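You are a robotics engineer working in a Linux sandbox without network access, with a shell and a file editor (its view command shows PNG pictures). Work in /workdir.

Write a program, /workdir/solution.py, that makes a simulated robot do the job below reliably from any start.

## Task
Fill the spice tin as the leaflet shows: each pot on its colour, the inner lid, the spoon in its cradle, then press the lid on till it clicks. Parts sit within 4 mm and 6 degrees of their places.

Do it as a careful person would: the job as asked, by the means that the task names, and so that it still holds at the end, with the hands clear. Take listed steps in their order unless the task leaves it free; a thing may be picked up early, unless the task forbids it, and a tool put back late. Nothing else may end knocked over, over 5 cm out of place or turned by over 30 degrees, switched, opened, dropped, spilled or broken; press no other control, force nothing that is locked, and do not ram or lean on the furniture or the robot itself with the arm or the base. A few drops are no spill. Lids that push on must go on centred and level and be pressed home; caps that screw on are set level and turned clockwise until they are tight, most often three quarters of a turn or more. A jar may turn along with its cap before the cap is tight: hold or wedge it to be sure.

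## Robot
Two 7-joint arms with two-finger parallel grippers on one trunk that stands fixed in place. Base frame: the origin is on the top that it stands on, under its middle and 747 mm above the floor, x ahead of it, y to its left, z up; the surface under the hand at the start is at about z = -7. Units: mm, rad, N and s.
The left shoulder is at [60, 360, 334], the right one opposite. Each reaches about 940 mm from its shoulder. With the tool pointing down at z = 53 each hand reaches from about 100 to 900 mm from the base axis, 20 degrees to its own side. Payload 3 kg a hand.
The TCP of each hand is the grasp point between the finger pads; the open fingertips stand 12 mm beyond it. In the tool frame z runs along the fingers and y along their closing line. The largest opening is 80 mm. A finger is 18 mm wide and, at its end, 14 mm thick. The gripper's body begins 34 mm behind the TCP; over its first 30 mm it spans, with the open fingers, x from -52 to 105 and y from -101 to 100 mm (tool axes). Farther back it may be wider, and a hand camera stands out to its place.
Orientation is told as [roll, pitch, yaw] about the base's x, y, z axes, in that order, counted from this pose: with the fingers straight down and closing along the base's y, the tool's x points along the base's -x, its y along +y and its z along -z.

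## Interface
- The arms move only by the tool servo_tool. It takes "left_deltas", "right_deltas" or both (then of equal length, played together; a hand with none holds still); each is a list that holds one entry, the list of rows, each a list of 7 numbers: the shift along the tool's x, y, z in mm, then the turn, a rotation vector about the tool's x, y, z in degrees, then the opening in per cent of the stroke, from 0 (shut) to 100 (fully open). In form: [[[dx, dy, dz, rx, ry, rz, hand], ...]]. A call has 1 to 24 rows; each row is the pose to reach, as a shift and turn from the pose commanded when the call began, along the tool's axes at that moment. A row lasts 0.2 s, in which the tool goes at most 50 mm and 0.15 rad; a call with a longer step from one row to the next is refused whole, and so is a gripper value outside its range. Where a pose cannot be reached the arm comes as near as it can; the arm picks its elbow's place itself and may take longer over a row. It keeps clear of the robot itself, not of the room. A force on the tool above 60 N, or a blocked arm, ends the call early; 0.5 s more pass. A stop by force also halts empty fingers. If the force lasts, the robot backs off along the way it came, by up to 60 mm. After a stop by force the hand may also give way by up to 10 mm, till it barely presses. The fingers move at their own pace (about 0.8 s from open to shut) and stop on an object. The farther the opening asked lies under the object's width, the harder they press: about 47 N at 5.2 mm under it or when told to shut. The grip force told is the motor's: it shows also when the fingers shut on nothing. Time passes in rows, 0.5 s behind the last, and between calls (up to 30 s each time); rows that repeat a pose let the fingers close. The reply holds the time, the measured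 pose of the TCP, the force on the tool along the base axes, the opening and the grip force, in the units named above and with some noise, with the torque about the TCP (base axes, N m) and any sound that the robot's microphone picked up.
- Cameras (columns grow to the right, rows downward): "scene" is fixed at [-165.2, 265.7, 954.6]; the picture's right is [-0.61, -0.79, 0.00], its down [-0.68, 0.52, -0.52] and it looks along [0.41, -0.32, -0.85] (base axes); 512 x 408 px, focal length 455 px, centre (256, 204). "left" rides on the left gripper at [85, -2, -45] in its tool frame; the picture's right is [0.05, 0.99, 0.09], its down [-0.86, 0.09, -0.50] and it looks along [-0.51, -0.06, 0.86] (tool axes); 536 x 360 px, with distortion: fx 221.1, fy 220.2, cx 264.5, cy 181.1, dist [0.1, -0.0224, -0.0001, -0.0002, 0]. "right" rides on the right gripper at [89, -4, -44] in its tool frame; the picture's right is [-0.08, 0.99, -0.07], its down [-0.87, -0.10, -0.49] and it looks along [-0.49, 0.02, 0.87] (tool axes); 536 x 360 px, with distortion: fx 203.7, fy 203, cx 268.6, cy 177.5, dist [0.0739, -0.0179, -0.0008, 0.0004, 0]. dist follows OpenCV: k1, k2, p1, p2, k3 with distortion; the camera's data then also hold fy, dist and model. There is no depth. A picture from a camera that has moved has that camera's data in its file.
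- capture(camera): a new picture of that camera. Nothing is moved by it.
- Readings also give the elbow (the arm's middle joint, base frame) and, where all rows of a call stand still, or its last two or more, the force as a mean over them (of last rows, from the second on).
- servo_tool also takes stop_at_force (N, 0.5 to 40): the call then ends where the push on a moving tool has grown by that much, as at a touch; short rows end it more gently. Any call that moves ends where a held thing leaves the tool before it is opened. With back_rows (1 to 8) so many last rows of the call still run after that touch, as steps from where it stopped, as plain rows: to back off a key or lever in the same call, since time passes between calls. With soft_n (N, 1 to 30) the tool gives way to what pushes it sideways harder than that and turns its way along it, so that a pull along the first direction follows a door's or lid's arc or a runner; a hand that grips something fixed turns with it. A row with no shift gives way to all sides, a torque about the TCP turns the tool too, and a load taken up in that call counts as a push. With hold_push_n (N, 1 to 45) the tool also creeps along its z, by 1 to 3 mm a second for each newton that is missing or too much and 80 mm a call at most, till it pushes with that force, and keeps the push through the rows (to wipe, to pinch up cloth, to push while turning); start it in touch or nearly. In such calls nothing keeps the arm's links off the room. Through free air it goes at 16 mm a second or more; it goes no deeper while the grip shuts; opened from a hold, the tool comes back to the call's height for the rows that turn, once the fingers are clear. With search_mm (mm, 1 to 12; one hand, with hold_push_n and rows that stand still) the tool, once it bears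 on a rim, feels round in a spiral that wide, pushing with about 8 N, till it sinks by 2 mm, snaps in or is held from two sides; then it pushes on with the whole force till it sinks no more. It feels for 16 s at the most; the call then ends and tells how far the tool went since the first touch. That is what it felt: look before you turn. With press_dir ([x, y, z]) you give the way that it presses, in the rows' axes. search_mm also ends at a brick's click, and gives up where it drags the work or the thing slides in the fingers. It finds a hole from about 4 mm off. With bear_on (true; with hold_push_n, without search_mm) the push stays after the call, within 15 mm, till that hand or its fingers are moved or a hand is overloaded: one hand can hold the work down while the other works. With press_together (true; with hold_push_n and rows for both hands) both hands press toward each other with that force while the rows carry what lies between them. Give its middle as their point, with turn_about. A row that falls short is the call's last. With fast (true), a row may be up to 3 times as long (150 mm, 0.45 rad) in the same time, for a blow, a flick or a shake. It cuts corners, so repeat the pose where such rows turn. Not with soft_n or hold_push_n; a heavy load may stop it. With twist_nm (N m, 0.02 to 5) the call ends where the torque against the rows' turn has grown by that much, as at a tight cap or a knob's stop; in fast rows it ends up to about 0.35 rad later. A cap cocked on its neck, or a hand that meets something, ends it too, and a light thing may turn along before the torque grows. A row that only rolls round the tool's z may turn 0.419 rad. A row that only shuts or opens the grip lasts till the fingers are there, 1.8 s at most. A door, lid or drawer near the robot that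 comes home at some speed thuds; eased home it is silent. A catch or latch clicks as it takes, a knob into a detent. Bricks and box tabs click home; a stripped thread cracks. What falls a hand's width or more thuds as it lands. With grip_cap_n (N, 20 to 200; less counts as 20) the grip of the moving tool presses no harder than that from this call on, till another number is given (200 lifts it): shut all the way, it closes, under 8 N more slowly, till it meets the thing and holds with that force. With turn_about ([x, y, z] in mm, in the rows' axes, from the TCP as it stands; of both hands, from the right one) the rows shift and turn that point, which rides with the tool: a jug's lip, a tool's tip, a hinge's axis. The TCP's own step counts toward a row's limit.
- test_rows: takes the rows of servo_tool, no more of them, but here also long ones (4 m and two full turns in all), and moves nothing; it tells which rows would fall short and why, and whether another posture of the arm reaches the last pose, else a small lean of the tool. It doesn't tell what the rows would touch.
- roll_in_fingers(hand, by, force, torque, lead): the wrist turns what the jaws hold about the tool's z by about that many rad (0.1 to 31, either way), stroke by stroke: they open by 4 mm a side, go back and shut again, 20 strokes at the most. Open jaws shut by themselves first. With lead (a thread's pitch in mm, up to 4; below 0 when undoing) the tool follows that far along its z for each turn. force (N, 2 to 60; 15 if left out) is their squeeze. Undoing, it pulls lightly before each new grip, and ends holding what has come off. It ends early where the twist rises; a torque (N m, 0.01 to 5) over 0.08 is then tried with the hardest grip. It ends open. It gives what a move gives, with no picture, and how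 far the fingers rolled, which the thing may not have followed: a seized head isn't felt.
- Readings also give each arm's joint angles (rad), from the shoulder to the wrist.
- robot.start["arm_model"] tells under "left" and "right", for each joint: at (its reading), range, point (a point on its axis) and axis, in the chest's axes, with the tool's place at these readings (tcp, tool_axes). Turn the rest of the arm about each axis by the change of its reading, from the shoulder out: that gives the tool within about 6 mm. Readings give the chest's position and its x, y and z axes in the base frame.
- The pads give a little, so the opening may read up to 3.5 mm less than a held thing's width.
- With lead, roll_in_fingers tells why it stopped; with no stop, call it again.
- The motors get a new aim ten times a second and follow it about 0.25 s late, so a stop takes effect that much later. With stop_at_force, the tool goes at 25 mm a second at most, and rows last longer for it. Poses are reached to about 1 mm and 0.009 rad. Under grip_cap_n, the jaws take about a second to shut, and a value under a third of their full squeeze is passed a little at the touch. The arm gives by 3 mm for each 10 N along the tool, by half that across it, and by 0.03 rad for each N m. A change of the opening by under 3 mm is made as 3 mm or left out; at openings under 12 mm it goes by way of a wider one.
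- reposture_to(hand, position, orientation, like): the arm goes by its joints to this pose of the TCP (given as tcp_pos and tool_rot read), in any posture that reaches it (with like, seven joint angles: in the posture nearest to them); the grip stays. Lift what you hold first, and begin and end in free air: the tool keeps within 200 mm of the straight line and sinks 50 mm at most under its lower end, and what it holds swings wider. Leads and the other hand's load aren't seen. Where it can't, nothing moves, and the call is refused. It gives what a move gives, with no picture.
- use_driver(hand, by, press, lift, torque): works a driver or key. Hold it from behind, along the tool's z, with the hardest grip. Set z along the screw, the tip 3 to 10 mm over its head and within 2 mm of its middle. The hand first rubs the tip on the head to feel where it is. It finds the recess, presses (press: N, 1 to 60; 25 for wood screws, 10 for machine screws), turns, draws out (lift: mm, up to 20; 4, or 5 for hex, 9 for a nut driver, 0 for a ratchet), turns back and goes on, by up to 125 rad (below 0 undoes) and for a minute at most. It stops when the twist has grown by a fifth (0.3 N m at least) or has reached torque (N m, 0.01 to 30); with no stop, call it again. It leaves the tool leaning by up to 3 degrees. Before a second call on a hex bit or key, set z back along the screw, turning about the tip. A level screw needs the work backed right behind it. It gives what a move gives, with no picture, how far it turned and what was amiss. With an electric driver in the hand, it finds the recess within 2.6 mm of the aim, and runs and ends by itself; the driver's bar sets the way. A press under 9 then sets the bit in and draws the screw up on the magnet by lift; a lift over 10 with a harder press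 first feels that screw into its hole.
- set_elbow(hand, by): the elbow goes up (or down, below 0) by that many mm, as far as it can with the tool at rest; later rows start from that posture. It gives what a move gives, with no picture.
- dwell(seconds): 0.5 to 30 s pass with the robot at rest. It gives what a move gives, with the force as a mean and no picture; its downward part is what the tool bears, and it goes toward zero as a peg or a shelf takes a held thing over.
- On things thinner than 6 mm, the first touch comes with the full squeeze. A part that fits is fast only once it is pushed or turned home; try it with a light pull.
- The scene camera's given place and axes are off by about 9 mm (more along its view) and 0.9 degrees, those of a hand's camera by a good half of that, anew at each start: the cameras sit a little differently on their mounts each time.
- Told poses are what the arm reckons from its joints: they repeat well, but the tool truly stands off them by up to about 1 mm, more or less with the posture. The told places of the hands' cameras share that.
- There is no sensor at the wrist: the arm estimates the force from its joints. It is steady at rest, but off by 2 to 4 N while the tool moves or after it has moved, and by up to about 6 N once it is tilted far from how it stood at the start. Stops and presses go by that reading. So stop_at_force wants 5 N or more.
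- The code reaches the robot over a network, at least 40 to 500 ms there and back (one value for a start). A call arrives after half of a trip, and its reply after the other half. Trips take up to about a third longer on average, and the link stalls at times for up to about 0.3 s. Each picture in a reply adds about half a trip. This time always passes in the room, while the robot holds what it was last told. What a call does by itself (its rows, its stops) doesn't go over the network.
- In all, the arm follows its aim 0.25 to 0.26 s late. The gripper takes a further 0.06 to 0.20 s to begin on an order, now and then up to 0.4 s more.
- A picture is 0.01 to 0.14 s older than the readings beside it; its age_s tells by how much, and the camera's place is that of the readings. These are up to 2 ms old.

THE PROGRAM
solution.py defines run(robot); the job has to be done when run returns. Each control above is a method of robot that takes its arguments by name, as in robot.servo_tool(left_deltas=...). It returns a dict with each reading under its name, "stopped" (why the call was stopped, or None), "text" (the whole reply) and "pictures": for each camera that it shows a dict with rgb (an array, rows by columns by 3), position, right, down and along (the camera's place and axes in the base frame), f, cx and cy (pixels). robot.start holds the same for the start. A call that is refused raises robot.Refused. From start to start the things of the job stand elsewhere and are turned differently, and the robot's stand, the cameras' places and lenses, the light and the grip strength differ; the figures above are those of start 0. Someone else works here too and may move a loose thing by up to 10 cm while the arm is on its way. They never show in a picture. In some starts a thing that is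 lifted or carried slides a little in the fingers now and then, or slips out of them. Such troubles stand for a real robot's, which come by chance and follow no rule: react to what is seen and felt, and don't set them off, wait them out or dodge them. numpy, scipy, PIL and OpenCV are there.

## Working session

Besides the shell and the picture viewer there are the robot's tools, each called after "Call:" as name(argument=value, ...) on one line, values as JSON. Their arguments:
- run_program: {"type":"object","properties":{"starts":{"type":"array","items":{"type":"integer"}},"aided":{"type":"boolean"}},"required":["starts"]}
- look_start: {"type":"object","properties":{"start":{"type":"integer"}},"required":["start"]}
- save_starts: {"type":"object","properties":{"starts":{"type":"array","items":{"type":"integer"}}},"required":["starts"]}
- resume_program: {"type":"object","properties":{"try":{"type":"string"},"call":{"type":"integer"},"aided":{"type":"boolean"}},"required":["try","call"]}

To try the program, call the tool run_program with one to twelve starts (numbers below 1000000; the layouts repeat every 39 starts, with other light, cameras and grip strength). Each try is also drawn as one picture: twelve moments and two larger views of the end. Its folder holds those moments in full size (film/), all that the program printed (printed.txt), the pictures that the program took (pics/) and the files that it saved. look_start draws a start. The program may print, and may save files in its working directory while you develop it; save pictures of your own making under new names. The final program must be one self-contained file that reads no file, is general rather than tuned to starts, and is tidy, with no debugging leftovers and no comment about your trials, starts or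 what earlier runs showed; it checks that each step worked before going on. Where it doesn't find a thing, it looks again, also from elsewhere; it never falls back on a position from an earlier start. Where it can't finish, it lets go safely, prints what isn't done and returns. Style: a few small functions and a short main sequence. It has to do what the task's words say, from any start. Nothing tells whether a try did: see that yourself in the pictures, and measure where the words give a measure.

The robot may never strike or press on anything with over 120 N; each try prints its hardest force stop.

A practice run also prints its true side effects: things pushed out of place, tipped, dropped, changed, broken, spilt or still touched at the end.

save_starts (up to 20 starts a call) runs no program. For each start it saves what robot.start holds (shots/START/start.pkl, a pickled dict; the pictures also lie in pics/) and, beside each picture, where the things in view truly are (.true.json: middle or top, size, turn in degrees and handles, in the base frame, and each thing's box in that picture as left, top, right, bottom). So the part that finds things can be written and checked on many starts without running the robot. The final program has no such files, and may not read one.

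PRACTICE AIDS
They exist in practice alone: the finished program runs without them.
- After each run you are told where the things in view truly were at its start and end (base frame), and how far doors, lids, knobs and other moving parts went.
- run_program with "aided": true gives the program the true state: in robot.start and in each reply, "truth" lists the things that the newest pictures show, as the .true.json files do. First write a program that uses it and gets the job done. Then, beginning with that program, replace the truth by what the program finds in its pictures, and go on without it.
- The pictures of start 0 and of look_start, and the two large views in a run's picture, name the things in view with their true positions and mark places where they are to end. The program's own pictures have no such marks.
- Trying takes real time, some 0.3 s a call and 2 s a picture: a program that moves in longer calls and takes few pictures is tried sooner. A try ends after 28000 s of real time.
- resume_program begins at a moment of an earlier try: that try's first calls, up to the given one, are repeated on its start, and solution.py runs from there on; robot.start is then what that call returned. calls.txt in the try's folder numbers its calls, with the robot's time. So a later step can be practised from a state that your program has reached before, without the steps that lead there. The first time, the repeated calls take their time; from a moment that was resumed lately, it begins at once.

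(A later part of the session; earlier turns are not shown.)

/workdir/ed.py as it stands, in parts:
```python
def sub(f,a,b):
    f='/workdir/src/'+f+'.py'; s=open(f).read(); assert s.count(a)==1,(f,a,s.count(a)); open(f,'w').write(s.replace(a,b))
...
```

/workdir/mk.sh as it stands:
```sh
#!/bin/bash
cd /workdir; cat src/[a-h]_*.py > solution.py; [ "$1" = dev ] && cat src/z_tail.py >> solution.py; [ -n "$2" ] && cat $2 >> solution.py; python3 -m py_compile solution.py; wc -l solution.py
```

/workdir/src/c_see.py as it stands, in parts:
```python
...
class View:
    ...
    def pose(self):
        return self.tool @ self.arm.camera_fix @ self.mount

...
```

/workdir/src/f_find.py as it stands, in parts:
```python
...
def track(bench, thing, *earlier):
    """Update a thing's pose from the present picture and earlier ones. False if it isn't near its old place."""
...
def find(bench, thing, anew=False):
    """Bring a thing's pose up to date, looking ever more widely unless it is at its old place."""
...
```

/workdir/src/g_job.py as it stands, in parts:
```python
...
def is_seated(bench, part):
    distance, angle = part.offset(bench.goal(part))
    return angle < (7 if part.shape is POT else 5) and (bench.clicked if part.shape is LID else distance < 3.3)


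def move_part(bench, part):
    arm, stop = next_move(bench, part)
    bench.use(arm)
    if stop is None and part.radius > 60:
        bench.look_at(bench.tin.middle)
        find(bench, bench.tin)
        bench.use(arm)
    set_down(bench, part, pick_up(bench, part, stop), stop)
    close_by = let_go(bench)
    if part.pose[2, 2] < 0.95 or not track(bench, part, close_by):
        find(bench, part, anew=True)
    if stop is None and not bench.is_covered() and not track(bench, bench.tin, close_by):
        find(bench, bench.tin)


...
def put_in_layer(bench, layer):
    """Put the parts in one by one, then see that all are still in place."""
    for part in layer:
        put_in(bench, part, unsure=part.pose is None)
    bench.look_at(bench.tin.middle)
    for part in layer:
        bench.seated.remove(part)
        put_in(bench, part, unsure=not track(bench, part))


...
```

```bash
cd /workdir && cat > tmp/e1.py <<'EOF'
from ed import *
sub('g_job.py', """    if part.pose[2, 2] < 0.95 or not track(bench, part, close_by):
        find(bench, part, anew=True)""", """    is_sure = part.pose[2, 2] > 0.95 and track(bench, part, close_by)
    if not is_sure or (stop is None and not is_seated(bench, part)):
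        find(bench, part, anew=True)""")
sub('g_job.py', "unsure=not track(bench, part))", "unsure=not (track(bench, part) and is_seated(bench, part)))")
EOF
cat ed.py; PYTHONPATH=. python3 tmp/e1.py && ./mk.sh dev; cat lg.py
```

```text
def sub(f,a,b):
    f='/workdir/src/'+f+'.py'; s=open(f).read(); assert s.count(a)==1,(f,a,s.count(a)); open(f,'w').write(s.replace(a,b))
def func(f,name,new):
    """replace a def (top level or method) by new text"""
    import re
    f='/workdir/src/'+f+'.py'; L=open(f).read().split('\n')
    i=[k for k,l in enumerate(L) if re.match(r'\s*def '+name+r'\(',l)]; assert len(i)==1,(name,i); i=i[0]
    ind=len(L[i])-len(L[i].lstrip()); j=i+1
    while j<len(L) and (not L[j].strip() or len(L[j])-len(L[j].lstrip())>ind): j+=1
    while not L[j-1].strip(): j-=1
    if not new:
        while j<len(L) and not L[j].strip(): j+=1
    L[i:j]=new.strip('\n').split('\n') if new else []; open(f,'w').write('\n'.join(L))
#!/usr/bin/env python3
"""compact summary of dev logs"""
import sys,re,glob,numpy as np
for d in sorted(sum((glob.glob(f'/workdir/runs/{a}*') for a in sys.argv[1:]),[])):
    print('==',d.split('/')[-1]); line=''; errs=[]; tests=0
    for l in open(d+'/log.txt'):
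        w=l.split()
        if not w: continue
        if 'PUT' in l: print(line); line='%s %s:'%(w[0][:-2],w[2]); continue
        m=re.search(r'ERR \[([^]]*)\]',l); e=np.abs(np.array(m.group(1).split(),float)).max() if m else 0
        if ' test ' in l: tests+=1; continue
        if tests and w[1] not in('servo',): line+=' t%d'%tests; tests=0
        if 'measure' in l: line+=' %s/%s'%(w[2],w[3])
        elif w[0]=='found':
            if e>2.5 or 'MISSING' in l: line+=' ['+' '.join(w[1:])+']'
        elif ' track' in l:
            m=re.search(r'track( held)? #(\d+) (\w+) sc(\S+) mm(\S+) (\w+)',l); h,n,ok,sc,mm,nm=m.groups()
            tl=re.search(r' tilt(\S+).*ttilt (\d+)',l); dt=abs(float(tl.group(1))-float(tl.group(2))) if tl else 0
            if ok=='LOST' and (sc=='0.00' or e>15): line+=' -'
            elif ok=='LOST' or e>2 or float(sc)<.55 or float(mm)>.42 or dt>3: line+=' {#%s %s%s %s sc%s mm%s e%.1f dt%.0f}'%(n,nm,h or '',ok,sc,mm,e,dt)
        elif 'SEEK' in l: line+=' <SEEK %s %s %s e%.0f tilt%s>'%(w[2],w[3][0],w[4],e,'/'.join(re.findall(r'tilt ?(\d+)',l)))
        elif len(w)>1 and w[1]=='move': line+=' '+(w[2][0].upper() if 'STOP' not in l else ' '.join(w[2:-1]))
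        elif ' lower' in l: line+=' %s%s'%('dz' if w[2]=='ok' else 'JAM',w[4])
        elif 'seated?' in l:
            v=np.array(re.search(r'\[([^]]*)\]',l).group(1).split(),float)
            if v[0]<30: line+=' %s%.1f/%.1f'%('=' if w[2]=='True' else 'NOT',*v)
        elif 'TROUBLE' in l or 'REFUSED' in l: line+=' !!'+' '.join(w[:1]+w[2:]).replace('the ','')[:110]+'!!'
        elif len(w)>1 and w[1]=='repos': line+=' ~'
        elif 'heard' in l: line+=' ('+re.search(r'heard: [^|]*',l).group(0).strip()+')'
        elif 'END' in l: line+=' END '+w[0]+' cpu '+w[3][:4]
        elif len(w)>1 and w[1] not in('servo','FOUND','ok'): line+='\n'+l.rstrip()
    print(line)Traceback (most recent call last):
  File "/workdir/tmp/e1.py", line 2, in <module>
    sub('g_job.py', """    if part.pose[2, 2] < 0.95 or not track(bench, part, close_by):
    ~~~^^^^^^^^^^^^^^^^^^^^^^^^^^^^^^^^^^^^^^^^^^^^^^^^^^^^^^^^^^^^^^^^^^^^^^^^^^^^^^^^^^
            find(bench, part, anew=True)""", """    is_sure = part.pose[2, 2] > 0.95 and track(bench, part, close_by)
            ^^^^^^^^^^^^^^^^^^^^^^^^^^^^^^^^^^^^^^^^^^^^^^^^^^^^^^^^^^^^^^^^^^^^^^^^^^^^^^^^^^^^^^^^^^^^^^^^^^^^^^^^^
        if not is_sure or (stop is None and not is_seated(bench, part)):
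        ^^^^^^^^^^^^^^^^^^^^^^^^^^^^^^^^^^^^^^^^^^^^^^^^^^^^^^^^^^^^^^^^
            find(bench, part, anew=True)""")
            ^^^^^^^^^^^^^^^^^^^^^^^^^^^^^^^^
  File "/workdir/ed.py", line 2, in sub
    f='/workdir/src/'+f+'.py'; s=open(f).read(); assert s.count(a)==1,(f,a,s.count(a)); open(f,'w').write(s.replace(a,b))
                                 ~~~~^^^
FileNotFoundError: [Errno 2] No such file or directory: '/workdir/src/g_job.py.py'
```

```bash
cd /workdir && sed -i "s/g_job.py/g_job/" tmp/e1.py && PYTHONPATH=. python3 tmp/e1.py && ./mk.sh dev
```

```text
1261 solution.py
```

Call:
run_program(starts=[27,35,4,15,34,29,3,7,14,17], aided=true)

```text
start 27: the program ran to its end; ended at 396 s after 272 calls; force stops 0; side effects: none; picture: runs/021_start27/film.png
truly, at the start (base frame, mm): yellow spice pot middle [236.0, 731.0, 34.0], turned -42.0 degrees; red spice pot middle [411.0, 572.0, 34.0], turned 106.0 degrees; green spice pot middle [449.0, 658.0, 34.0], turned 114.0 degrees; black spice pot middle [319.0, 817.0, 23.0], turned 178.0 degrees; blue spice pot middle [228.0, 611.0, 34.0], turned 103.0 degrees; orange spice pot middle [439.0, 755.0, 34.0], turned 120.0 degrees; purple spice pot middle [352.0, 687.0, 34.0], turned 80.0 degrees; flat inner lid middle [418.0, 227.0, 16.0], turned 73.0 degrees; brass spice spoon middle [222.0, 221.0, 17.0], turned -91.0 degrees; spice tin lid middle [238.0, -32.0, 28.0], turned 26.0 degrees; steel spice tin middle [306.0, 429.0, 45.0], turned -91.0 degrees; white prep board middle [335.0, 349.0, 4.0], turned -91.0 degrees; leaflet middle [620.0, 346.0, 128.0], turned -91.0 degrees
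truly, at the end (base frame, mm): yellow spice pot middle [365.0, 395.0, 39.0], turned -42.0 degrees; red spice pot middle [366.0, 462.0, 39.0], turned 112.0 degrees; green spice pot middle [308.0, 495.0, 39.0], turned 95.0 degrees; blue spice pot middle [249.0, 396.0, 39.0], turned 99.0 degrees; orange spice pot middle [306.0, 362.0, 39.0], turned 145.0 degrees; purple spice pot middle [307.0, 429.0, 39.0], turned 75.0 degrees; flat inner lid middle [418.0, 227.0, 16.0], turned 73.0 degrees; brass spice spoon middle [222.0, 221.0, 17.0], turned -91.0 degrees; spice tin lid middle [238.0, -32.0, 28.0], turned 26.0 degrees; steel spice tin middle [307.0, 429.0, 45.0], turned -91.0 degrees; white prep board middle [335.0, 349.0, 4.0], turned -91.0 degrees; leaflet middle [620.0, 346.0, 128.0], turned -91.0 degrees
Stopped: the black pot is not in place (the right arm stopped: out of reach). Not put in: black pot, inner lid, spoon, lid.

start 35: the program ran to its end; ended at 668 s after 420 calls; force stops 0; side effects: none; picture: runs/021_start35/film.png
truly, at the start (base frame, mm): yellow spice pot middle [429.0, 369.0, 34.0], turned -5.0 degrees; red spice pot middle [136.0, 506.0, 29.0], turned 70.0 degrees; green spice pot middle [329.0, 748.0, 23.0], turned 133.0 degrees; black spice pot middle [293.0, 612.0, 34.0], turned -57.0 degrees; blue spice pot middle [175.0, 651.0, 34.0], turned 174.0 degrees; orange spice pot middle [358.0, 543.0, 34.0], turned -36.0 degrees; purple spice pot middle [439.0, 630.0, 34.0], turned -146.0 degrees; flat inner lid middle [398.0, 135.0, 18.0], turned -168.0 degrees; brass spice spoon middle [217.0, 150.0, 19.0], turned 104.0 degrees; spice tin lid middle [211.0, -100.0, 27.0], turned 109.0 degrees; steel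 spice tin middle [295.0, 349.0, 44.0], turned -89.0 degrees; leaflet middle [609.0, 294.0, 130.0], turned -87.0 degrees; white prep board middle [325.0, 274.0, 7.0], turned -89.0 degrees
truly, at the end (base frame, mm): spice tin lid middle [295.0, 349.0, 90.0], turned 137.0 degrees; steel spice tin middle [295.0, 349.0, 44.0], turned -89.0 degrees; white prep board middle [325.0, 274.0, 7.0], turned -89.0 degrees; green t-shirt middle [403.0, -390.0, 0.0], its own corners (two of the hem, then the upper outer ends) [[256.0, -597.0, -1.0], [557.0, -591.0, 0.0], [631.0, -284.0, 1.0], [171.0, -293.0, 1.0]], the middle of its top edge [399.0, -209.0, -1.0], 100% lying open; leaflet middle [609.0, 294.0, 130.0], turned -87.0 degrees
Done: the tin is filled and its lid has clicked home.

start 4: the program ran to its end; ended at 638 s after 459 calls; force stops 0; side effects: none; picture: runs/021_start4/film.png
truly, at the start (base frame, mm): yellow spice pot middle [346.0, 306.0, 20.0], turned 33.0 degrees; green spice pot middle [450.0, 294.0, 20.0], turned -6.0 degrees; black spice pot middle [294.0, 197.0, 31.0], turned 114.0 degrees; blue spice pot middle [527.0, 176.0, 31.0], turned 56.0 degrees; orange spice pot middle [343.0, 131.0, 31.0], turned 105.0 degrees; purple spice pot middle [401.0, 202.0, 31.0], turned -11.0 degrees; flat inner lid middle [399.0, -309.0, 12.0], turned -47.0 degrees; brass spice spoon middle [210.0, -290.0, 13.0], turned -95.0 degrees; spice tin lid middle [189.0, -564.0, 23.0], turned -178.0 degrees; leaflet middle [619.0, -202.0, 124.0], turned -95.0 degrees; steel spice tin middle [312.0, -98.0, 42.0], turned -95.0 degrees; white prep board middle [335.0, -177.0, 0.0], turned -95.0 degrees
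truly, at the end (base frame, mm): flat inner lid middle [313.0, -98.0, 77.0], turned -95.0 degrees; brass spice spoon middle [261.0, -92.0, 78.0], turned -96.0 degrees; spice tin lid middle [313.0, -97.0, 95.0], turned -93.0 degrees; steel spice tin middle [313.0, -97.0, 42.0], turned -95.0 degrees; white prep board middle [335.0, -177.0, 0.0], turned -95.0 degrees; leaflet middle [619.0, -202.0, 124.0], turned -95.0 degrees; wooden tasting tray middle [646.0, 818.0, 0.0], turned -97.0 degrees
Done: the tin is filled and its lid has clicked home.

start 15: the program ran to its end; ended at 596 s after 358 calls; force stops 0; side effects: none; picture: runs/021_start15/film.png
truly, at the start (base frame, mm): yellow spice pot middle [314.0, 676.0, 31.0], turned -58.0 degrees; red spice pot middle [454.0, 524.0, 36.0], turned -167.0 degrees; green spice pot middle [443.0, 378.0, 36.0], turned 171.0 degrees; black spice pot middle [400.0, 716.0, 25.0], turned 39.0 degrees; blue spice pot middle [269.0, 466.0, 36.0], turned 22.0 degrees; orange spice pot middle [229.0, 600.0, 36.0], turned -87.0 degrees; purple spice pot middle [335.0, 490.0, 36.0], turned -173.0 degrees; flat inner lid middle [430.0, 138.0, 19.0], turned -171.0 degrees; brass spice spoon middle [227.0, 121.0, 20.0], turned -88.0 degrees; spice tin lid middle [211.0, -103.0, 29.0], turned -44.0 degrees; leaflet middle [620.0, 240.0, 131.0], turned -87.0 degrees; white prep board middle [335.0, 246.0, 7.0], turned -88.0 degrees; steel spice tin middle [302.0, 319.0, 47.0], turned -88.0 degrees
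truly, at the end (base frame, mm): spice tin lid middle [302.0, 319.0, 97.0], turned 0.0 degrees; steel spice tin middle [302.0, 319.0, 47.0], turned -88.0 degrees; white prep board middle [335.0, 246.0, 7.0], turned -88.0 degrees; green t-shirt middle [426.0, -416.0, 0.0], its own corners (two of the hem, then the upper outer ends) [[284.0, -627.0, 0.0], [585.0, -615.0, 1.0], [652.0, -305.0, 1.0], [192.0, -324.0, 1.0]], the middle of its top edge [419.0, -236.0, 0.0], 100% lying open; leaflet middle [620.0, 240.0, 131.0], turned -87.0 degrees
Done: the tin is filled and its lid has clicked home.

start 34: the program ran to its end; ended at 1052 s after 655 calls; force stops 0; side effects: spice inner was dropped, not set down; picture: runs/021_start34/film.png
truly, at the start (base frame, mm): yellow spice pot middle [361.0, 738.0, 20.0], turned -2.0 degrees; red spice pot middle [395.0, 508.0, 32.0], turned -58.0 degrees; green spice pot middle [429.0, 587.0, 32.0], turned -162.0 degrees; black spice pot middle [237.0, 670.0, 32.0], turned 25.0 degrees; blue spice pot middle [543.0, 712.0, 20.0], turned -119.0 degrees; orange spice pot middle [342.0, 633.0, 32.0], turned 173.0 degrees; purple spice pot middle [244.0, 548.0, 32.0], turned -96.0 degrees; flat inner lid middle [439.0, 123.0, 15.0], turned -130.0 degrees; brass spice spoon middle [260.0, 143.0, 16.0], turned -92.0 degrees; spice tin lid middle [249.0, -120.0, 24.0], turned -37.0 degrees; leaflet middle [668.0, 259.0, 126.0], turned -92.0 degrees; steel spice tin middle [350.0, 342.0, 43.0], turned -92.0 degrees; white prep board middle [376.0, 264.0, 3.0], turned -92.0 degrees
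truly, at the end (base frame, mm): yellow spice pot middle [407.0, 308.0, 36.0], turned 0.0 degrees; red spice pot middle [408.0, 372.0, 36.0], turned -59.0 degrees; green spice pot middle [353.0, 408.0, 36.0], turned 170.0 degrees; black spice pot middle [296.0, 377.0, 36.0], turned 22.0 degrees; blue spice pot middle [294.0, 311.0, 36.0], turned -110.0 degrees; orange spice pot middle [349.0, 279.0, 36.0], turned 144.0 degrees; purple spice pot middle [352.0, 343.0, 36.0], turned -124.0 degrees; flat inner lid middle [511.0, 353.0, 54.0], turned -65.0 degrees; brass spice spoon middle [558.0, 70.0, 4.0], turned 86.0 degrees; spice tin lid middle [249.0, -120.0, 24.0], turned -37.0 degrees; steel spice tin middle [351.0, 343.0, 43.0], turned -92.0 degrees; white prep board middle [376.0, 264.0, 3.0], turned -92.0 degrees; leaflet middle [678.0, 258.0, 126.0], turned -93.0 degrees
Stopped: the spoon is not in place (the spoon is out of reach). Not put in: spoon, lid.

start 29: the program ran to its end; ended at 768 s after 565 calls; force stops 0; side effects: none; picture: runs/021_start29/film.png
truly, at the start (base frame, mm): yellow spice pot middle [454.0, 589.0, 25.0], turned -71.0 degrees; red spice pot middle [476.0, 341.0, 36.0], turned -19.0 degrees; green spice pot middle [443.0, 470.0, 36.0], turned 102.0 degrees; black spice pot middle [351.0, 517.0, 36.0], turned 19.0 degrees; blue spice pot middle [445.0, 401.0, 36.0], turned -53.0 degrees; orange spice pot middle [174.0, 497.0, 31.0], turned -64.0 degrees; purple spice pot middle [228.0, 364.0, 36.0], turned -30.0 degrees; flat inner lid middle [430.0, -3.0, 19.0], turned 95.0 degrees; brass spice spoon middle [249.0, -7.0, 20.0], turned -90.0 degrees; spice tin lid middle [278.0, -184.0, 32.0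], turned 139.0 degrees; leaflet middle [644.0, 93.0, 131.0], turned -90.0 degrees; white prep board middle [362.0, 115.0, 7.0], turned -90.0 degrees; steel spice tin middle [332.0, 190.0, 47.0], turned -90.0 degrees
truly, at the end (base frame, mm): flat inner lid middle [333.0, 191.0, 79.0], turned -87.0 degrees; brass spice spoon middle [285.0, 192.0, 80.0], turned -86.0 degrees; spice tin lid middle [278.0, -184.0, 32.0], turned 139.0 degrees; green t-shirt middle [425.0, -551.0, 0.0], its own corners (two of the hem, then the upper outer ends) [[274.0, -755.0, 0.0], [575.0, -756.0, 1.0], [655.0, -450.0, 1.0], [195.0, -449.0, 1.0]], the middle of its top edge [425.0, -370.0, 0.0], 100% lying open
Stopped: the spoon is not in place (the left arm finds no way). Not put in: spoon, lid.

start 3: the program ran to its end; ended at 528 s after 336 calls; force stops 0; side effects: none; picture: runs/021_start3/film.png
truly, at the start (base frame, mm): yellow spice pot middle [402.0, 720.0, 32.0], turned -82.0 degrees; red spice pot middle [455.0, 568.0, 32.0], turned -105.0 degrees; green spice pot middle [474.0, 467.0, 32.0], turned 22.0 degrees; black spice pot middle [346.0, 606.0, 32.0], turned -68.0 degrees; blue spice pot middle [467.0, 673.0, 32.0], turned 105.0 degrees; orange spice pot middle [146.0, 639.0, 27.0], turned 149.0 degrees; purple spice pot middle [189.0, 554.0, 32.0], turned -19.0 degrees; flat inner lid middle [432.0, 186.0, 14.0], turned 64.0 degrees; spice tin lid middle [247.0, -93.0, 24.0], turned -43.0 degrees; leaflet middle [632.0, 327.0, 126.0], turned -86.0 degrees; white prep board middle [348.0, 308.0, 2.0], turned -86.0 degrees
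truly, at the end (base frame, mm): spice tin lid middle [316.0, 383.0, 95.0], turned 9.0 degrees; steel spice tin middle [316.0, 383.0, 43.0], turned -86.0 degrees; green t-shirt middle [457.0, -351.0, -4.0], its own corners (two of the hem, then the upper outer ends) [[320.0, -565.0, -5.0], [620.0, -546.0, -4.0], [680.0, -235.0, -4.0], [220.0, -265.0, -4.0]], the middle of its top edge [445.0, -171.0, -5.0], 100% lying open; white prep board middle [348.0, 308.0, 2.0], turned -86.0 degrees; leaflet middle [632.0, 327.0, 126.0], turned -86.0 degrees
Done: the tin is filled and its lid has clicked home.

start 7: the program ran to its end; ended at 571 s after 396 calls; force stops 0; side effects: none; picture: runs/021_start7/film.png
truly, at the start (base frame, mm): yellow spice pot middle [207.0, 209.0, 34.0], turned 124.0 degrees; red spice pot middle [361.0, 97.0, 34.0], turned 25.0 degrees; green spice pot middle [312.0, 288.0, 22.0], turned 147.0 degrees; black spice pot middle [474.0, 60.0, 34.0], turned 138.0 degrees; blue spice pot middle [439.0, -83.0, 34.0], turned -58.0 degrees; orange spice pot middle [215.0, 101.0, 34.0], turned 14.0 degrees; purple spice pot middle [461.0, 287.0, 22.0], turned 40.0 degrees; flat inner lid middle [353.0, -307.0, 16.0], turned 127.0 degrees; spice tin lid middle [223.0, -594.0, 27.0], turned 134.0 degrees; leaflet middle [593.0, -197.0, 127.0], turned -94.0 degrees; white prep board middle [309.0, -177.0, 4.0], turned -94.0 degrees
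truly, at the end (base frame, mm): flat inner lid middle [285.0, -99.0, 78.0], turned -95.0 degrees; brass spice spoon middle [236.0, -93.0, 79.0], turned -94.0 degrees; spice tin lid middle [286.0, -99.0, 96.0], turned -168.0 degrees; steel spice tin middle [286.0, -99.0, 45.0], turned -94.0 degrees; white prep board middle [309.0, -174.0, 4.0], turned -94.0 degrees; leaflet middle [593.0, -197.0, 127.0], turned -94.0 degrees; wooden tasting tray middle [576.0, 818.0, 4.0], turned -90.0 degrees; white spoon middle [567.0, 808.0, 4.0], turned -75.0 degrees
Done: the tin is filled and its lid has clicked home.

start 14: the program ran to its end; ended at 358 s after 414 calls; force stops 0; side effects: none; picture: runs/021_start14/film.png
truly, at the start (base frame, mm): yellow spice pot middle [486.0, -8.0, 38.0], turned -170.0 degrees; red spice pot middle [131.0, 248.0, 33.0], turned 153.0 degrees; green spice pot middle [267.0, 302.0, 38.0], turned -72.0 degrees; black spice pot middle [383.0, 358.0, 26.0], turned 119.0 degrees; blue spice pot middle [414.0, 190.0, 38.0], turned -154.0 degrees; orange spice pot middle [159.0, 186.0, 38.0], turned -90.0 degrees; purple spice pot middle [419.0, 272.0, 38.0], turned 92.0 degrees; flat inner lid middle [437.0, -258.0, 20.0], turned 10.0 degrees; brass spice spoon middle [261.0, -250.0, 22.0], turned -83.0 degrees; spice tin lid middle [326.0, -469.0, 33.0], turned -32.0 degrees; leaflet middle [644.0, -80.0, 132.0], turned -84.0 degrees
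truly, at the end (base frame, mm): yellow spice pot middle [486.0, -8.0, 38.0], turned -170.0 degrees; red spice pot middle [131.0, 248.0, 33.0], turned 153.0 degrees; green spice pot middle [267.0, 302.0, 38.0], turned -72.0 degrees; black spice pot middle [383.0, 358.0, 26.0], turned 119.0 degrees; blue spice pot middle [414.0, 190.0, 38.0], turned -154.0 degrees; orange spice pot middle [159.0, 186.0, 38.0], turned -90.0 degrees; purple spice pot middle [319.0, -39.0, 42.0], turned 85.0 degrees; flat inner lid middle [437.0, -258.0, 20.0], turned 10.0 degrees; brass spice spoon middle [261.0, -250.0, 22.0], turned -83.0 degrees; spice tin lid middle [326.0, -469.0, 33.0], turned -32.0 degrees; steel spice tin middle [319.0, -38.0, 48.0], turned -83.0 degrees; wooden tasting tray middle [431.0, 858.0, 9.0], turned -84.0 degrees; white prep board middle [357.0, -112.0, 9.0], turned -83.0 degrees
Stopped: the red pot is not in place (the right arm finds no way). Not put in: red pot, yellow pot, orange pot, green pot, blue pot, black pot, inner lid, spoon, lid.

start 17: the program ran to its end; ended at 455 s after 328 calls; force stops 0; side effects: none; picture: runs/021_start17/film.png
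truly, at the start (base frame, mm): yellow spice pot middle [462.0, 321.0, 21.0], turned -79.0 degrees; red spice pot middle [251.0, 79.0, 33.0], turned -76.0 degrees; green spice pot middle [453.0, 46.0, 33.0], turned 87.0 degrees; black spice pot middle [345.0, 150.0, 33.0], turned -139.0 degrees; blue spice pot middle [456.0, 132.0, 33.0], turned 136.0 degrees; orange spice pot middle [392.0, 198.0, 33.0], turned 178.0 degrees; purple spice pot middle [221.0, 266.0, 33.0], turned 14.0 degrees; flat inner lid middle [412.0, -262.0, 17.0], turned 81.0 degrees; brass spice spoon middle [235.0, -268.0, 19.0], turned -92.0 degrees; leaflet middle [627.0, -181.0, 129.0], turned -92.0 degrees
truly, at the end (base frame, mm): flat inner lid middle [326.0, -67.0, 73.0], turned -92.0 degrees; brass spice spoon middle [279.0, -65.0, 74.0], turned -94.0 degrees; spice tin lid middle [324.0, -65.0, 89.0], turned 138.0 degrees; steel spice tin middle [324.0, -65.0, 43.0], turned -92.0 degrees; white prep board middle [349.0, -145.0, 6.0], turned -92.0 degrees; wooden tasting tray middle [591.0, 793.0, 7.0], turned -88.0 degrees; leaflet middle [627.0, -181.0, 129.0], turned -92.0 degrees; white spoon middle [581.0, 783.0, 7.0], turned -73.0 degrees
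Done: the tin is filled and its lid has clicked home.
```

```bash
cd /workdir && ./lg.py 021 | cut -c1-1100
```

```text
== 021_start14
 ~ ~ ~ s1.005/sc0.86 ~ ~ ~ s1.004/sc0.79 [spoon c[ 265.6 -247.1 10.5] yaw-78.1 tilt0.0 ERR [ 4.6 2.9 -11.5] dyaw 4.9 ttilt 0]
81 purple: L dz0.5 =0.8/0.0 =0.6/0.0
142 red: right STOPOVER [310.1 202.4 10.9] ~ ~ t23 !!151.5 right arm can't move red pot!! t3 ~ <SEEK #26 T red e1 tilt19/20> - right STOPOVER [310.1 202.4 10.9] t9 ~ t22 !!185.5 right arm can't move red pot!! t3 ~ t2 !!201.7 right arm finds no way!! t3 ~ t2 !!214.3 right arm finds no way!! t2 ~ <SEEK #38 T red e1 tilt19/20> - R t4 ~ t4 !!240.7 right arm can't move red pot!! <SEEK #44 T red e1 tilt19/20> - right STOPOVER [310.1 202.4 10.9] t9 ~ t22 !!267.1 right arm can't move red pot!! t3 ~ t2 !!282.7 right arm finds no way!! t2 ~ <SEEK #53 T red e1 tilt19/20> - right STOPOVER [310.1 202.4 10.9] t9 ~ t22 !!310.1 right arm can't move red pot!! <SEEK #59 T red e1 tilt19/20> - right STOPOVER [310.1 202.4 10.9] t9 ~ t22 !!339.6 right arm can't move red pot!! t3 ~ t2 !!354.8 right arm finds no way!! !!354.8 red pot is not in place (right arm finds no way)!! END 357.5 cpu 63.7
== 021_start15
 ~ ~ ~ s1.017/sc0.84 ~ ~ ~ s1.016/sc0.83
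82 purple: L dz0.3 =0.9/0.0 =0.7/0.0
148 red: L dz0.6 =0.9/0.0 =1.1/0.0
182 yellow: L dz0.2 =0.5/0.0 =0.6/0.0
219 orange: L - !!231.3 way to orange pot has changed!! <SEEK #36 T orange e0 tilt0/0> L dz-0.7 =0.9/0.0 =1.0/0.0
287 green: L dz0.2 =1.0/0.0 =0.9/0.0
321 blue: L t4 ~ dz0.8 =1.1/0.0 =1.0/0.0
363 black: left STOPOVER [334.8 0.2 9.4] ~ dz0.5 R ~ ~ dz0.9 =1.3/0.0 =1.1/0.0 =1.3/0.0 =1.3/0.0 =1.3/0.0 =0.9/0.0 =0.9/0.0 =0.9/0.0 =0.4/0.0 =0.4/0.0 =0.4/0.0 =0.8/0.0 =0.8/0.0 =0.8/0.0 =1.5/0.0 =1.5/0.0 =1.5/0.0 =0.6/0.0 =0.6/0.0 =0.6/0.0 =1.9/0.0 =1.9/0.0 =1.9/0.0
458 inner: L ~ ~ dz-0.1 =1.2/0.3 =0.7/0.3
506 spoon: L {#70 spoon ok sc0.71 mm0.13 e4.0 dt5} {#71 spoon held ok sc0.76 mm-1.00 e7.9 dt1} dz-0.0 {#73 spoon ok sc0.54 mm0.19 e0.3 dt0} =1.4/1.1 =0.9/1.8 =2.5/2.1 =2.5/2.1 =2.5/2.1 =1.2/1.8 =1.2/1.8 =1.2/1.8
548 lid: L dz-0.3 (heard: snap) =1.1/0.0 =1.1/0.0 =1.4/0.0 =1.4/0.0 =1.4/0.0 END 595.4 cpu 60.1
== 021_start17
 ~ ~ ~ s0.938/sc0.81 ~ ~ ~ s0.936/sc0.82
75 purple: R ~ ~ dz-0.2 =0.5/0.0 =0.4/0.0
140 red: R dz0.8 =0.7/0.0 =0.6/0.0
167 yellow: R dz0.4 =0.8/0.0 =0.6/0.0
197 orange: R ~ dz-0.1 =1.0/0.0 =0.8/0.0
231 green: R dz1.2 =0.2/0.0 =0.2/0.0
257 blue: R dz0.5 =0.6/0.0 =0.5/0.0
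285 black: R dz0.5 =0.5/0.0 =0.6/0.0 =0.2/0.0 =0.2/0.0 =0.2/0.0 =0.9/0.0 =0.9/0.0 =0.9/0.0 =0.9/0.0 =0.9/0.0 =0.9/0.0 =1.0/0.0 =1.0/0.0 =1.0/0.0 =0.2/0.0 =0.2/0.0 =0.2/0.0 =0.5/0.0 =0.5/0.0 =0.5/0.0 {#52 black ok sc0.56 mm0.07 e3.8 dt4} NOT4.1/3.9
319 black: <SEEK #57 T black e1 tilt0/0> =0.5/0.0 =0.5/0.0
332 inner: R dz0.5 =0.7/0.5 =0.9/0.3
374 spoon: L ~ ~ dz4.1 =2.1/1.2 =0.6/2.9 =2.2/1.2 =2.2/1.2 =2.2/1.2 {#69 spoon ok sc0.58 mm0.12 e2.7 dt2} =2.7/3.0 =2.7/3.0 =2.7/3.0
411 lid: R ~ ~ dz-0.0 (heard: snap) =1.5/0.0 =1.5/0.0 =2.0/0.0 =2.0/0.0 =2.0/0.0 END 454.8 cpu 63.9
== 021_start27
 ~ ~ ~ s1.049/sc0.81 ~ t1 ~ ~ s1.053/sc0.77
74 purple: L - !!114.5 way to purple pot has changed!! <SEEK #21 T purple e0 tilt0/0> L dz0.3 =0.2/0.0 =0.5/0.0
162 red: L dz0.1 =0.8/0.0 =0.7/0.0
193 yellow: L dz1.1 =0.6/0.0 =0.6/0.0
227 orange: L dz0.0 =0.4/0.0 =0.3/0.0
261 green: L ~ dz0.5 =1.1/0.0 =1.0/0.0
299 blue: left STOPOVER [323.3 108.4 5.9] dz-0.2 R ~ ~ t12 dz0.8 =0.9/0.0 =0.9/0.0
383 black: L t3 !!385.4 right arm stopped: out of reach!! !!386.4 right arm stopped: out of reach!! !!387.3 right arm stopped: out of reach!! !!388.2 right arm stopped: out of reach!! !!389.1 right arm stopped: out of reach!! !!390.1 right arm stopped: out of reach!! !!391.0 right arm stopped: out of reach!! !!391.9 right arm stopped: out of reach!! !!392.8 right arm stopped: out of reach!! !!393.8 right arm stopped: out of reach!! !!393.8 black pot is not in place (right arm stopped: out of reach)!! !!394.7 right arm stopped: out of reach!! t3 !!396.3 right arm stopped: out of reach!! END 396.3 cpu 52.5
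== 021_start29
 ~ ~ ~ s1.012/sc0.83 ~ ~ ~ s1.011/sc0.86
77 purple: R ~ ~ t24 !!115.5 right arm can't move purple pot!! <SEEK #20 T purple e1 tilt0/0> R dz-0.5 =0.7/0.0 =0.5/0.0
169 red: L ~ ~ dz0.2 =0.4/0.0 =0.7/0.0
205 yellow: L dz0.1 =0.7/0.0 =0.9/0.0
238 orange: left STOPOVER [353.1 430.1 9.6] dz0.3 L dz0.6 =0.5/0.0 =0.6/0.0
304 green: L dz0.8 =1.1/0.0 =0.7/0.0
336 blue: L dz1.4 =0.2/0.0 =0.5/0.0
367 black: L dz0.7 =0.3/0.0 =0.3/0.0 =0.7/0.0 =0.7/0.0 =0.7/0.0 =1.0/0.0 =1.0/0.0 =1.0/0.0 =0.6/0.0 =0.6/0.0 =0.6/0.0 =1.0/0.0 =1.0/0.0 =1.0/0.0 {#61 green ok sc0.56 mm0.28 e2.3 dt3} =2.6/3.1 =2.6/3.1 =2.6/3.1 =0.9/0.0 =0.9/0.0 =0.9/0.0 =0.6/0.0 =0.6/0.0 =0.6/0.0
403 inner: L dz-1.2 =0.6/2.8 =0.8/2.7
441 spoon: L {#68 spoon ok sc0.72 mm0.14 e1.5 dt4} dz2.3 =0.2/2.1 =0.5/2.0 =1.5/0.1 =1.5/0.1 =1.5/0.1 {#73 spoon ok sc0.68 mm0.13 e4.6 dt1} NOT5.1/1.1
476 spoon: <SEEK #78 T spoon e3 tilt6/0> NOT4.0/6.8 L {#79 spoon ok sc0.63 mm0.20 e3.3 dt0} {#81 tin LOST sc0.10 mm-1.00 e0.2 dt0} {#81 tin LOST sc0.10 mm-1.00 e0.2 dt0} {#82 tin LOST sc0.06 mm-1.00 e0.2 dt0} <SEEK #84 F tin e0 tilt0/0> <SEEK #84 T tin e397 tilt4/0> t2 ~ t2 !!549.9 left arm finds no way!! <SEEK #89 T spoon e1 tilt0/0> - ~ t2 !!582.8 left arm finds no way!! <SEEK #94 T spoon e2 tilt0/0> - t2 ~ t2 !!603.3 left arm finds no way!! <SEEK #99 T spoon e4 tilt7/0> - t2 ~ t2 !!624.8 left arm finds no way!! <SEEK #104 T spoon e3 tilt4/0> - t2 ~ t2 !!652.7 left arm finds no way!! <SEEK #109 T spoon e2 tilt0/0> - t2 ~ t2 !!673.0 left arm finds no way!! <SEEK #114 T spoon e1 tilt0/0> - ~ t2 !!694.7 left arm finds no way!! <SEEK #119 T spoon e1 tilt0/0> - t2 ~ t2 !!716.1 left arm finds no way!! <SEEK #124 T spoon e5 tilt8/0> - t2 ~ t2 !!737.9 left arm finds no way!! <SEEK #129 T spoon e3 tilt7/0> - t2 ~ t2 !!765.1 left arm finds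 no way!! !!765.1 spoon is not in place (left arm finds no way)!! END 767.6 cpu 103.
== 021_start3
 ~ ~ ~ s1.061/sc0.86 ~ t1 ~ ~ s1.061/sc0.82 [lid c[245. -93.4 21.4] yaw13.4 tilt4.5 ERR [-2. -0.4 -2.6] ttilt 4 (46.4s)]
77 purple: L dz0.5 =0.9/0.0 =1.1/0.0
141 red: L dz0.1 =0.4/0.0 =0.8/0.0
173 yellow: L dz0.6 =0.8/0.0 =0.6/0.0
207 orange: L dz0.9 =0.8/0.0 =1.0/0.0
244 green: L dz0.8 {#39 green ok sc0.65 mm0.46 e1.1 dt0} =0.6/0.0 =0.7/0.0
277 blue: L dz0.2 =0.7/0.0 =0.9/0.0
311 black: L ~ dz0.6 =0.8/0.0 =0.8/0.0 =1.0/0.0 =1.0/0.0 =1.0/0.0 =0.6/0.0 =0.6/0.0 =0.6/0.0 =0.8/0.0 =0.8/0.0 =0.8/0.0 {#50 orange ok sc0.77 mm0.14 e0.9 dt3} =1.6/3.2 =1.6/3.2 =1.6/3.2 {#50 green ok sc0.71 mm0.11 e0.7 dt4} =1.8/3.8 =1.8/3.8 =1.8/3.8 =1.1/0.0 =1.1/0.0 =1.1/0.0 =0.7/0.0 =0.7/0.0 =0.7/0.0
351 inner: L ~ - !!363.2 inner lid has moved!! <SEEK #57 T inner e1 tilt0/0> L dz-0.0 =1.5/0.6 =1.0/0.5
433 spoon: R ~ ~ t4 {#66 spoon held LOST sc0.25 mm-1.00 e1.2 dt0} dz2.7 =1.1/0.2 {#68 tin ok sc0.41 mm0.00 e0.6 dt0} =1.1/2.1 =2.0/1.8 =2.0/1.8 =2.0/1.8 =0.7/2.2 =0.7/2.2 =0.7/2.2
476 lid: L ~ ~ {#71 lid ok sc0.82 mm0.16 e2.4 dt0} dz0.8 (heard: snap) =0.8/0.0 =0.8/0.0 =1.0/0.0 =1.0/0.0 =1.0/0.0 END 528.3 cpu 63.5
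== 021_start34
 ~ ~ ~ s1.023/sc0.83 ~ t1 ~ ~ s1.019/sc0.81
64 purple: L dz0.1 =0.9/0.0 =0.7/0.0
125 red: L - !!132.8 way to red pot has changed!! <SEEK #26 T red e0 tilt0/0> L dz0.4 =1.0/0.0 =0.7/0.0
178 yellow: L dz1.3 =1.0/0.0 =0.7/0.0
209 orange: L dz0.1 =0.7/0.0 =1.0/0.0
239 green: L dz0.3 =1.1/0.0 =0.9/0.0
267 blue: L {#49 blue held ok sc0.61 mm-1.00 e4.2 dt2} JAM5.1 dz0.1 =0.9/0.0 =0.9/0.0
308 black: L dz0.2 {#57 black ok sc0.45 mm0.23 e0.4 dt0} =0.4/0.0 =0.3/0.0 =0.6/0.0 =0.6/0.0 =0.6/0.0 =0.3/0.0 =0.3/0.0 =0.3/0.0 =0.7/0.0 =0.7/0.0 =0.7/0.0 =1.1/0.0 =1.1/0.0 =1.1/0.0 {#58 green ok sc0.48 mm0.29 e1.2 dt0} =1.2/0.0 =1.2/0.0 =1.2/0.0 =0.7/0.0 =0.7/0.0 =0.7/0.0 {#58 black ok sc0.66 mm0.17 e4.1 dt4} NOT4.4/3.8
341 black: <SEEK #63 T black e0 tilt0/0> =0.3/0.0 =0.3/0.0
358 inner: L dz0.2 =1.1/0.1 =0.9/0.3
394 spoon: L {#72 spoon held ok sc0.67 mm-1.00 e5.5 dt4} dz1.1 {#74 spoon ok sc0.62 mm0.26 e4.1 dt3} NOT6.3/3.1 <SEEK #77 T spoon e6 tilt7/0> NOT6.6/7.9 NOT6.6/7.9 R ~ ~ {#78 spoon ok sc0.81 mm0.18 e2.4 dt2} {#79 spoon ok sc0.77 mm0.16 e2.1 dt0} {#80 tin LOST sc0.20 mm-1.00 e0.6 dt0} {#80 tin LOST sc0.20 mm-1.00 e0.6 dt0} {#81 tin LOST sc0.25 mm-1.00 e0.6 dt0} <SEEK #83 F tin e1 tilt0/0> <SEEK #83 F tin e1 tilt0/0> !!471.2 tin is nowhere to be seen!! <SEEK #88 T spoon e1 tilt0/0> {#88 tin ok sc0.50 mm0.00 e1.2 dt0} NOT4.2/4.3 R {#91 tin ok sc0.50 mm0.00 e1.1 dt0} JAM6.1 {#92 tin ok sc0.44 mm0.00 e1.4 dt0} JAM6.1 {#93 tin ok sc0.49 mm0.00 e1.2 dt0} JAM5.9 !!543.5 spoon doesn't go in!! <SEEK #98 T spoon e1 tilt3/0> NOT5.8/3.6 R {#101 tin LOST sc0.18 mm-1.00 e1.3 dt0} {#101 tin LOST sc0.18 mm-1.00 e1.3 dt0} {#102 tin LOST sc0.23 mm-1.00 e1.3 dt0} <SEEK #104 F tin e1 tilt0/0> <SEEK #104 F tin e1 tilt0/0> !!598.2 tin is nowhere to be seen!! <SEEK #109 T spoon e1 tilt0/0> NOT5.9/1.4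 R {#112 tin LOST sc0.09 mm-1.00 e1.0 dt0} {#112 tin LOST sc0.09 mm-1.00 e1.0 dt0} {#113 tin LOST sc0.11 mm-1
== 021_start35
 ~ ~ ~ s0.955/sc0.77 ~ t1 ~ ~ s0.951/sc0.84 [red pot c[136.4 506.7 24.4] yaw-2.8 tilt11.5 ERR [ 0.4 0.7 -4.6] ttilt 17]
80 purple: L {#17 purple held ok sc0.58 mm-1.00 e2.2 dt0} dz1.8 =0.6/0.0 =0.7/0.0
143 red: !!143.1 red pot is out of reach!! <SEEK #24 T red e0 tilt16/17> left STOPOVER [229.5 588.2 9.1] dz0.6 L dz0.1 =0.6/0.0 =0.6/0.0
228 yellow: L dz0.4 =0.4/0.0 =0.6/0.0
260 orange: L dz0.3 =0.4/0.0 =0.5/0.0
293 green: L t8 t1 dz0.3 {#49 green ok sc0.54 mm0.11 e0.5 dt0} =1.3/0.0 =0.8/0.0
337 blue: L ~ dz0.7 =0.3/0.0 =0.3/0.0
380 black: L dz0.8 {#59 black ok sc0.51 mm0.19 e0.3 dt0} =0.9/0.0 =0.7/0.0 {#60 purple ok sc0.67 mm0.17 e1.7 dt4} =0.8/3.6 =0.8/3.6 =0.8/3.6 =0.3/0.0 =0.3/0.0 =0.3/0.0 =0.2/0.0 =0.2/0.0 =0.2/0.0 =0.6/0.0 =0.6/0.0 =0.6/0.0 {#60 green ok sc0.69 mm0.10 e2.4 dt4} =3.0/4.3 =3.0/4.3 =3.0/4.3 =0.5/0.0 =0.5/0.0 =0.5/0.0 =0.4/0.0 =0.4/0.0 =0.4/0.0
417 inner: L ~ - !!436.7 way to inner lid has changed!! <SEEK #68 T inner e1 tilt0/0> L dz0.5 =1.2/0.5 =1.1/0.5
499 spoon: R ~ ~ t1 !!511.1 right arm can't move spoon!! <SEEK #79 T spoon e1 tilt0/0> left STOPOVER [389.4 591.8 9.1] ~ ~ {#82 spoon held ok sc0.66 mm-1.00 e2.9 dt0} dz-0.9 L {#87 spoon held ok sc0.69 mm-1.00 e7.8 dt2} dz-3.4 =0.9/0.7 =0.9/0.9 =1.7/0.0 =1.7/0.0 =1.7/0.0 =0.5/0.4 =0.5/0.4 =0.5/0.4
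623 lid: L dz0.1 (heard: snap) =1.1/0.0 =1.1/0.0 =0.7/0.0 =0.7/0.0 =0.7/0.0 END 668.4 cpu 72.8
== 021_start4
 ~ ~ ~ s1.085/sc0.87 ~ ~ ~ s1.083/sc0.83 [lid c[ 187.4 -565. 19.7] yaw14.2 tilt4.5 ERR [-1.6 -1. -3.3] ttilt 4 (49.0s)]
75 purple: L dz1.1 =0.6/0.0 =0.4/0.0
134 red: L dz0.2 =1.7/0.0 =1.7/0.0
162 yellow: L dz0.6 =0.6/0.0 =0.5/0.0
194 orange: L dz0.5 =0.4/0.0 =0.4/0.0
223 green: L dz0.1 =0.2/0.0 =0.3/0.0
254 blue: L l/[527.8 the/left <SEEK #48 T blue e1 tilt0/0> L l/[411.4 the/left <SEEK #55 T blue e0 tilt0/0> L l/[430.5 the/left <SEEK #62 T blue e0 tilt0/0> L dz0.2 =0.5/0.0 =0.6/0.0
385 black: L dz-0.3 =0.7/0.0 =0.2/0.0 {#73 purple ok sc0.65 mm0.23 e2.0 dt4} =2.1/4.2 =2.1/4.2 =2.1/4.2 =2.4/0.0 =2.4/0.0 =2.4/0.0 =1.2/0.0 =1.2/0.0 =1.2/0.0 =1.0/0.0 =1.0/0.0 =1.0/0.0 {#73 green ok sc0.53 mm0.34 e1.0 dt0} =1.4/0.0 =1.4/0.0 =1.4/0.0 =1.0/0.0 =1.0/0.0 =1.0/0.0 {#73 black ok sc0.65 mm0.13 e0.6 dt6} =0.5/5.7 =0.5/5.7 =0.5/5.7
418 inner: L {#77 inner held ok sc0.54 mm-1.00 e0.8 dt0} dz0.4 =1.7/0.8 =1.3/0.7
450 spoon: left STOPOVER [432.9 132.7 2.2] t2 ~ {#80 spoon ok sc0.57 mm0.15 e2.1 dt2} {#81 spoon ok sc0.56 mm0.11 e2.1 dt0} l/[ the/left <SEEK #86 T spoon e1 tilt0/0> left STOPOVER [432.9 132.7 2.2] {#87 spoon ok sc0.61 mm0.16 e5.1 dt4} {#88 spoon ok sc0.52 mm0.15 e4.2 dt6} dz1.0 {#91 spoon ok sc0.72 mm0.14 e5.7 dt4} L {#92 spoon ok sc0.69 mm0.14 e5.7 dt0} dz2.7 =1.1/0.0 =0.5/0.3 =1.4/0.1 =1.4/0.1 =1.4/0.1 {#97 spoon ok sc0.67 mm0.15 e3.4 dt3} NOT3.3/2.8
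569 spoon: <SEEK #102 T spoon e1 tilt0/0> =1.6/0.6 =1.6/0.6
580 lid: R ~ ~ dz0.3 (heard: snap) =2.0/0.0 =2.0/0.0 =1.9/0.0 =1.9/0.0 =1.9/0.0 END 637.9 cpu 82.5
== 021_start7
 ~ ~ ~ s1.046/sc0.81 ~ ~ ~ s1.046/sc0.81 [lid c[ 221.6 -594.6 22.9] yaw7.1 tilt4.6 ERR [-1.4 -0.6 -4.1] ttilt 4 (47.3s)]
75 purple: L dz0.5 =0.9/0.0 =0.8/0.0
137 red: L dz0.8 =0.9/0.0 =0.6/0.0
166 yellow: R ~ ~ dz1.4 =0.8/0.0 =1.0/0.0
203 orange: R dz0.4 =1.1/0.0 =0.9/0.0
232 green: R dz1.5 =0.7/0.0 =0.7/0.0
262 blue: R - !!271.4 way to blue pot has changed!! <SEEK #48 T blue e2 tilt0/0> R dz0.8 =0.8/0.0 =1.0/0.0
314 black: R dz1.1 =0.8/0.0 =0.6/0.0 =1.6/0.0 =1.6/0.0 =1.6/0.0 =0.6/0.0 =0.6/0.0 =0.6/0.0 =1.3/0.0 =1.3/0.0 =1.3/0.0 =1.5/0.0 =1.5/0.0 =1.5/0.0 =1.3/0.0 =1.3/0.0 =1.3/0.0 =1.4/1.6 =1.4/1.6 =1.4/1.6 {#59 black ok sc0.50 mm0.07 e0.9 dt0} =0.8/0.0 =0.8/0.0 =0.8/0.0
349 inner: R dz0.5 =1.1/1.0 =1.2/1.1
382 spoon: left STOPOVER [403.2 131.5 5. ] ~ ~ {#66 spoon ok sc0.51 mm0.20 e1.8 dt0} {#67 spoon ok sc0.60 mm0.16 e6.8 dt4} dz2.5 {#70 spoon ok sc0.77 mm0.15 e2.5 dt4} L {#71 spoon ok sc0.62 mm0.09 e2.5 dt0} {#72 spoon ok sc0.56 mm0.11 e2.4 dt0} dz5.5 {#75 spoon ok sc0.71 mm0.20 e2.8 dt13} =1.3/2.6 {#75 tin ok sc0.54 mm0.00 e1.3 dt0} =1.5/2.8 {#76 inner ok sc0.75 mm0.09 e2.7 dt0} =2.3/0.3 =2.3/0.3 =2.3/0.3 {#76 spoon ok sc0.68 mm0.09 e4.1 dt7} NOT3.6/6.8
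471 spoon: <SEEK #81 T spoon e2 tilt7/13> NOT5.1/8.4 L {#82 spoon ok sc0.61 mm0.17 e1.5 dt13} {#83 spoon ok sc0.69 mm0.14 e2.2 dt8} {#84 spoon held ok sc0.60 mm-1.00 e0.9 dt3} dz2.4 =1.3/2.2 {#86 tin ok sc0.40 mm0.00 e1.3 dt0} =1.2/3.0
523 lid: R ~ ~ {#88 lid ok sc0.77 mm0.21 e2.3 dt0} {#89 lid ok sc0.52 mm0.26 e1.0 dt0} {#90 lid held ok sc0.83 mm-1.00 e2.9 dt1} dz1.4 (heard: snap) =0.6/0.6 =0.6/0.6 {#93 lid ok sc0.86 mm0.09 e2.2 dt0} =1.9/0.0 =1.9/0.0 =1.9/0.0 END 571.2 cpu 77.5
```

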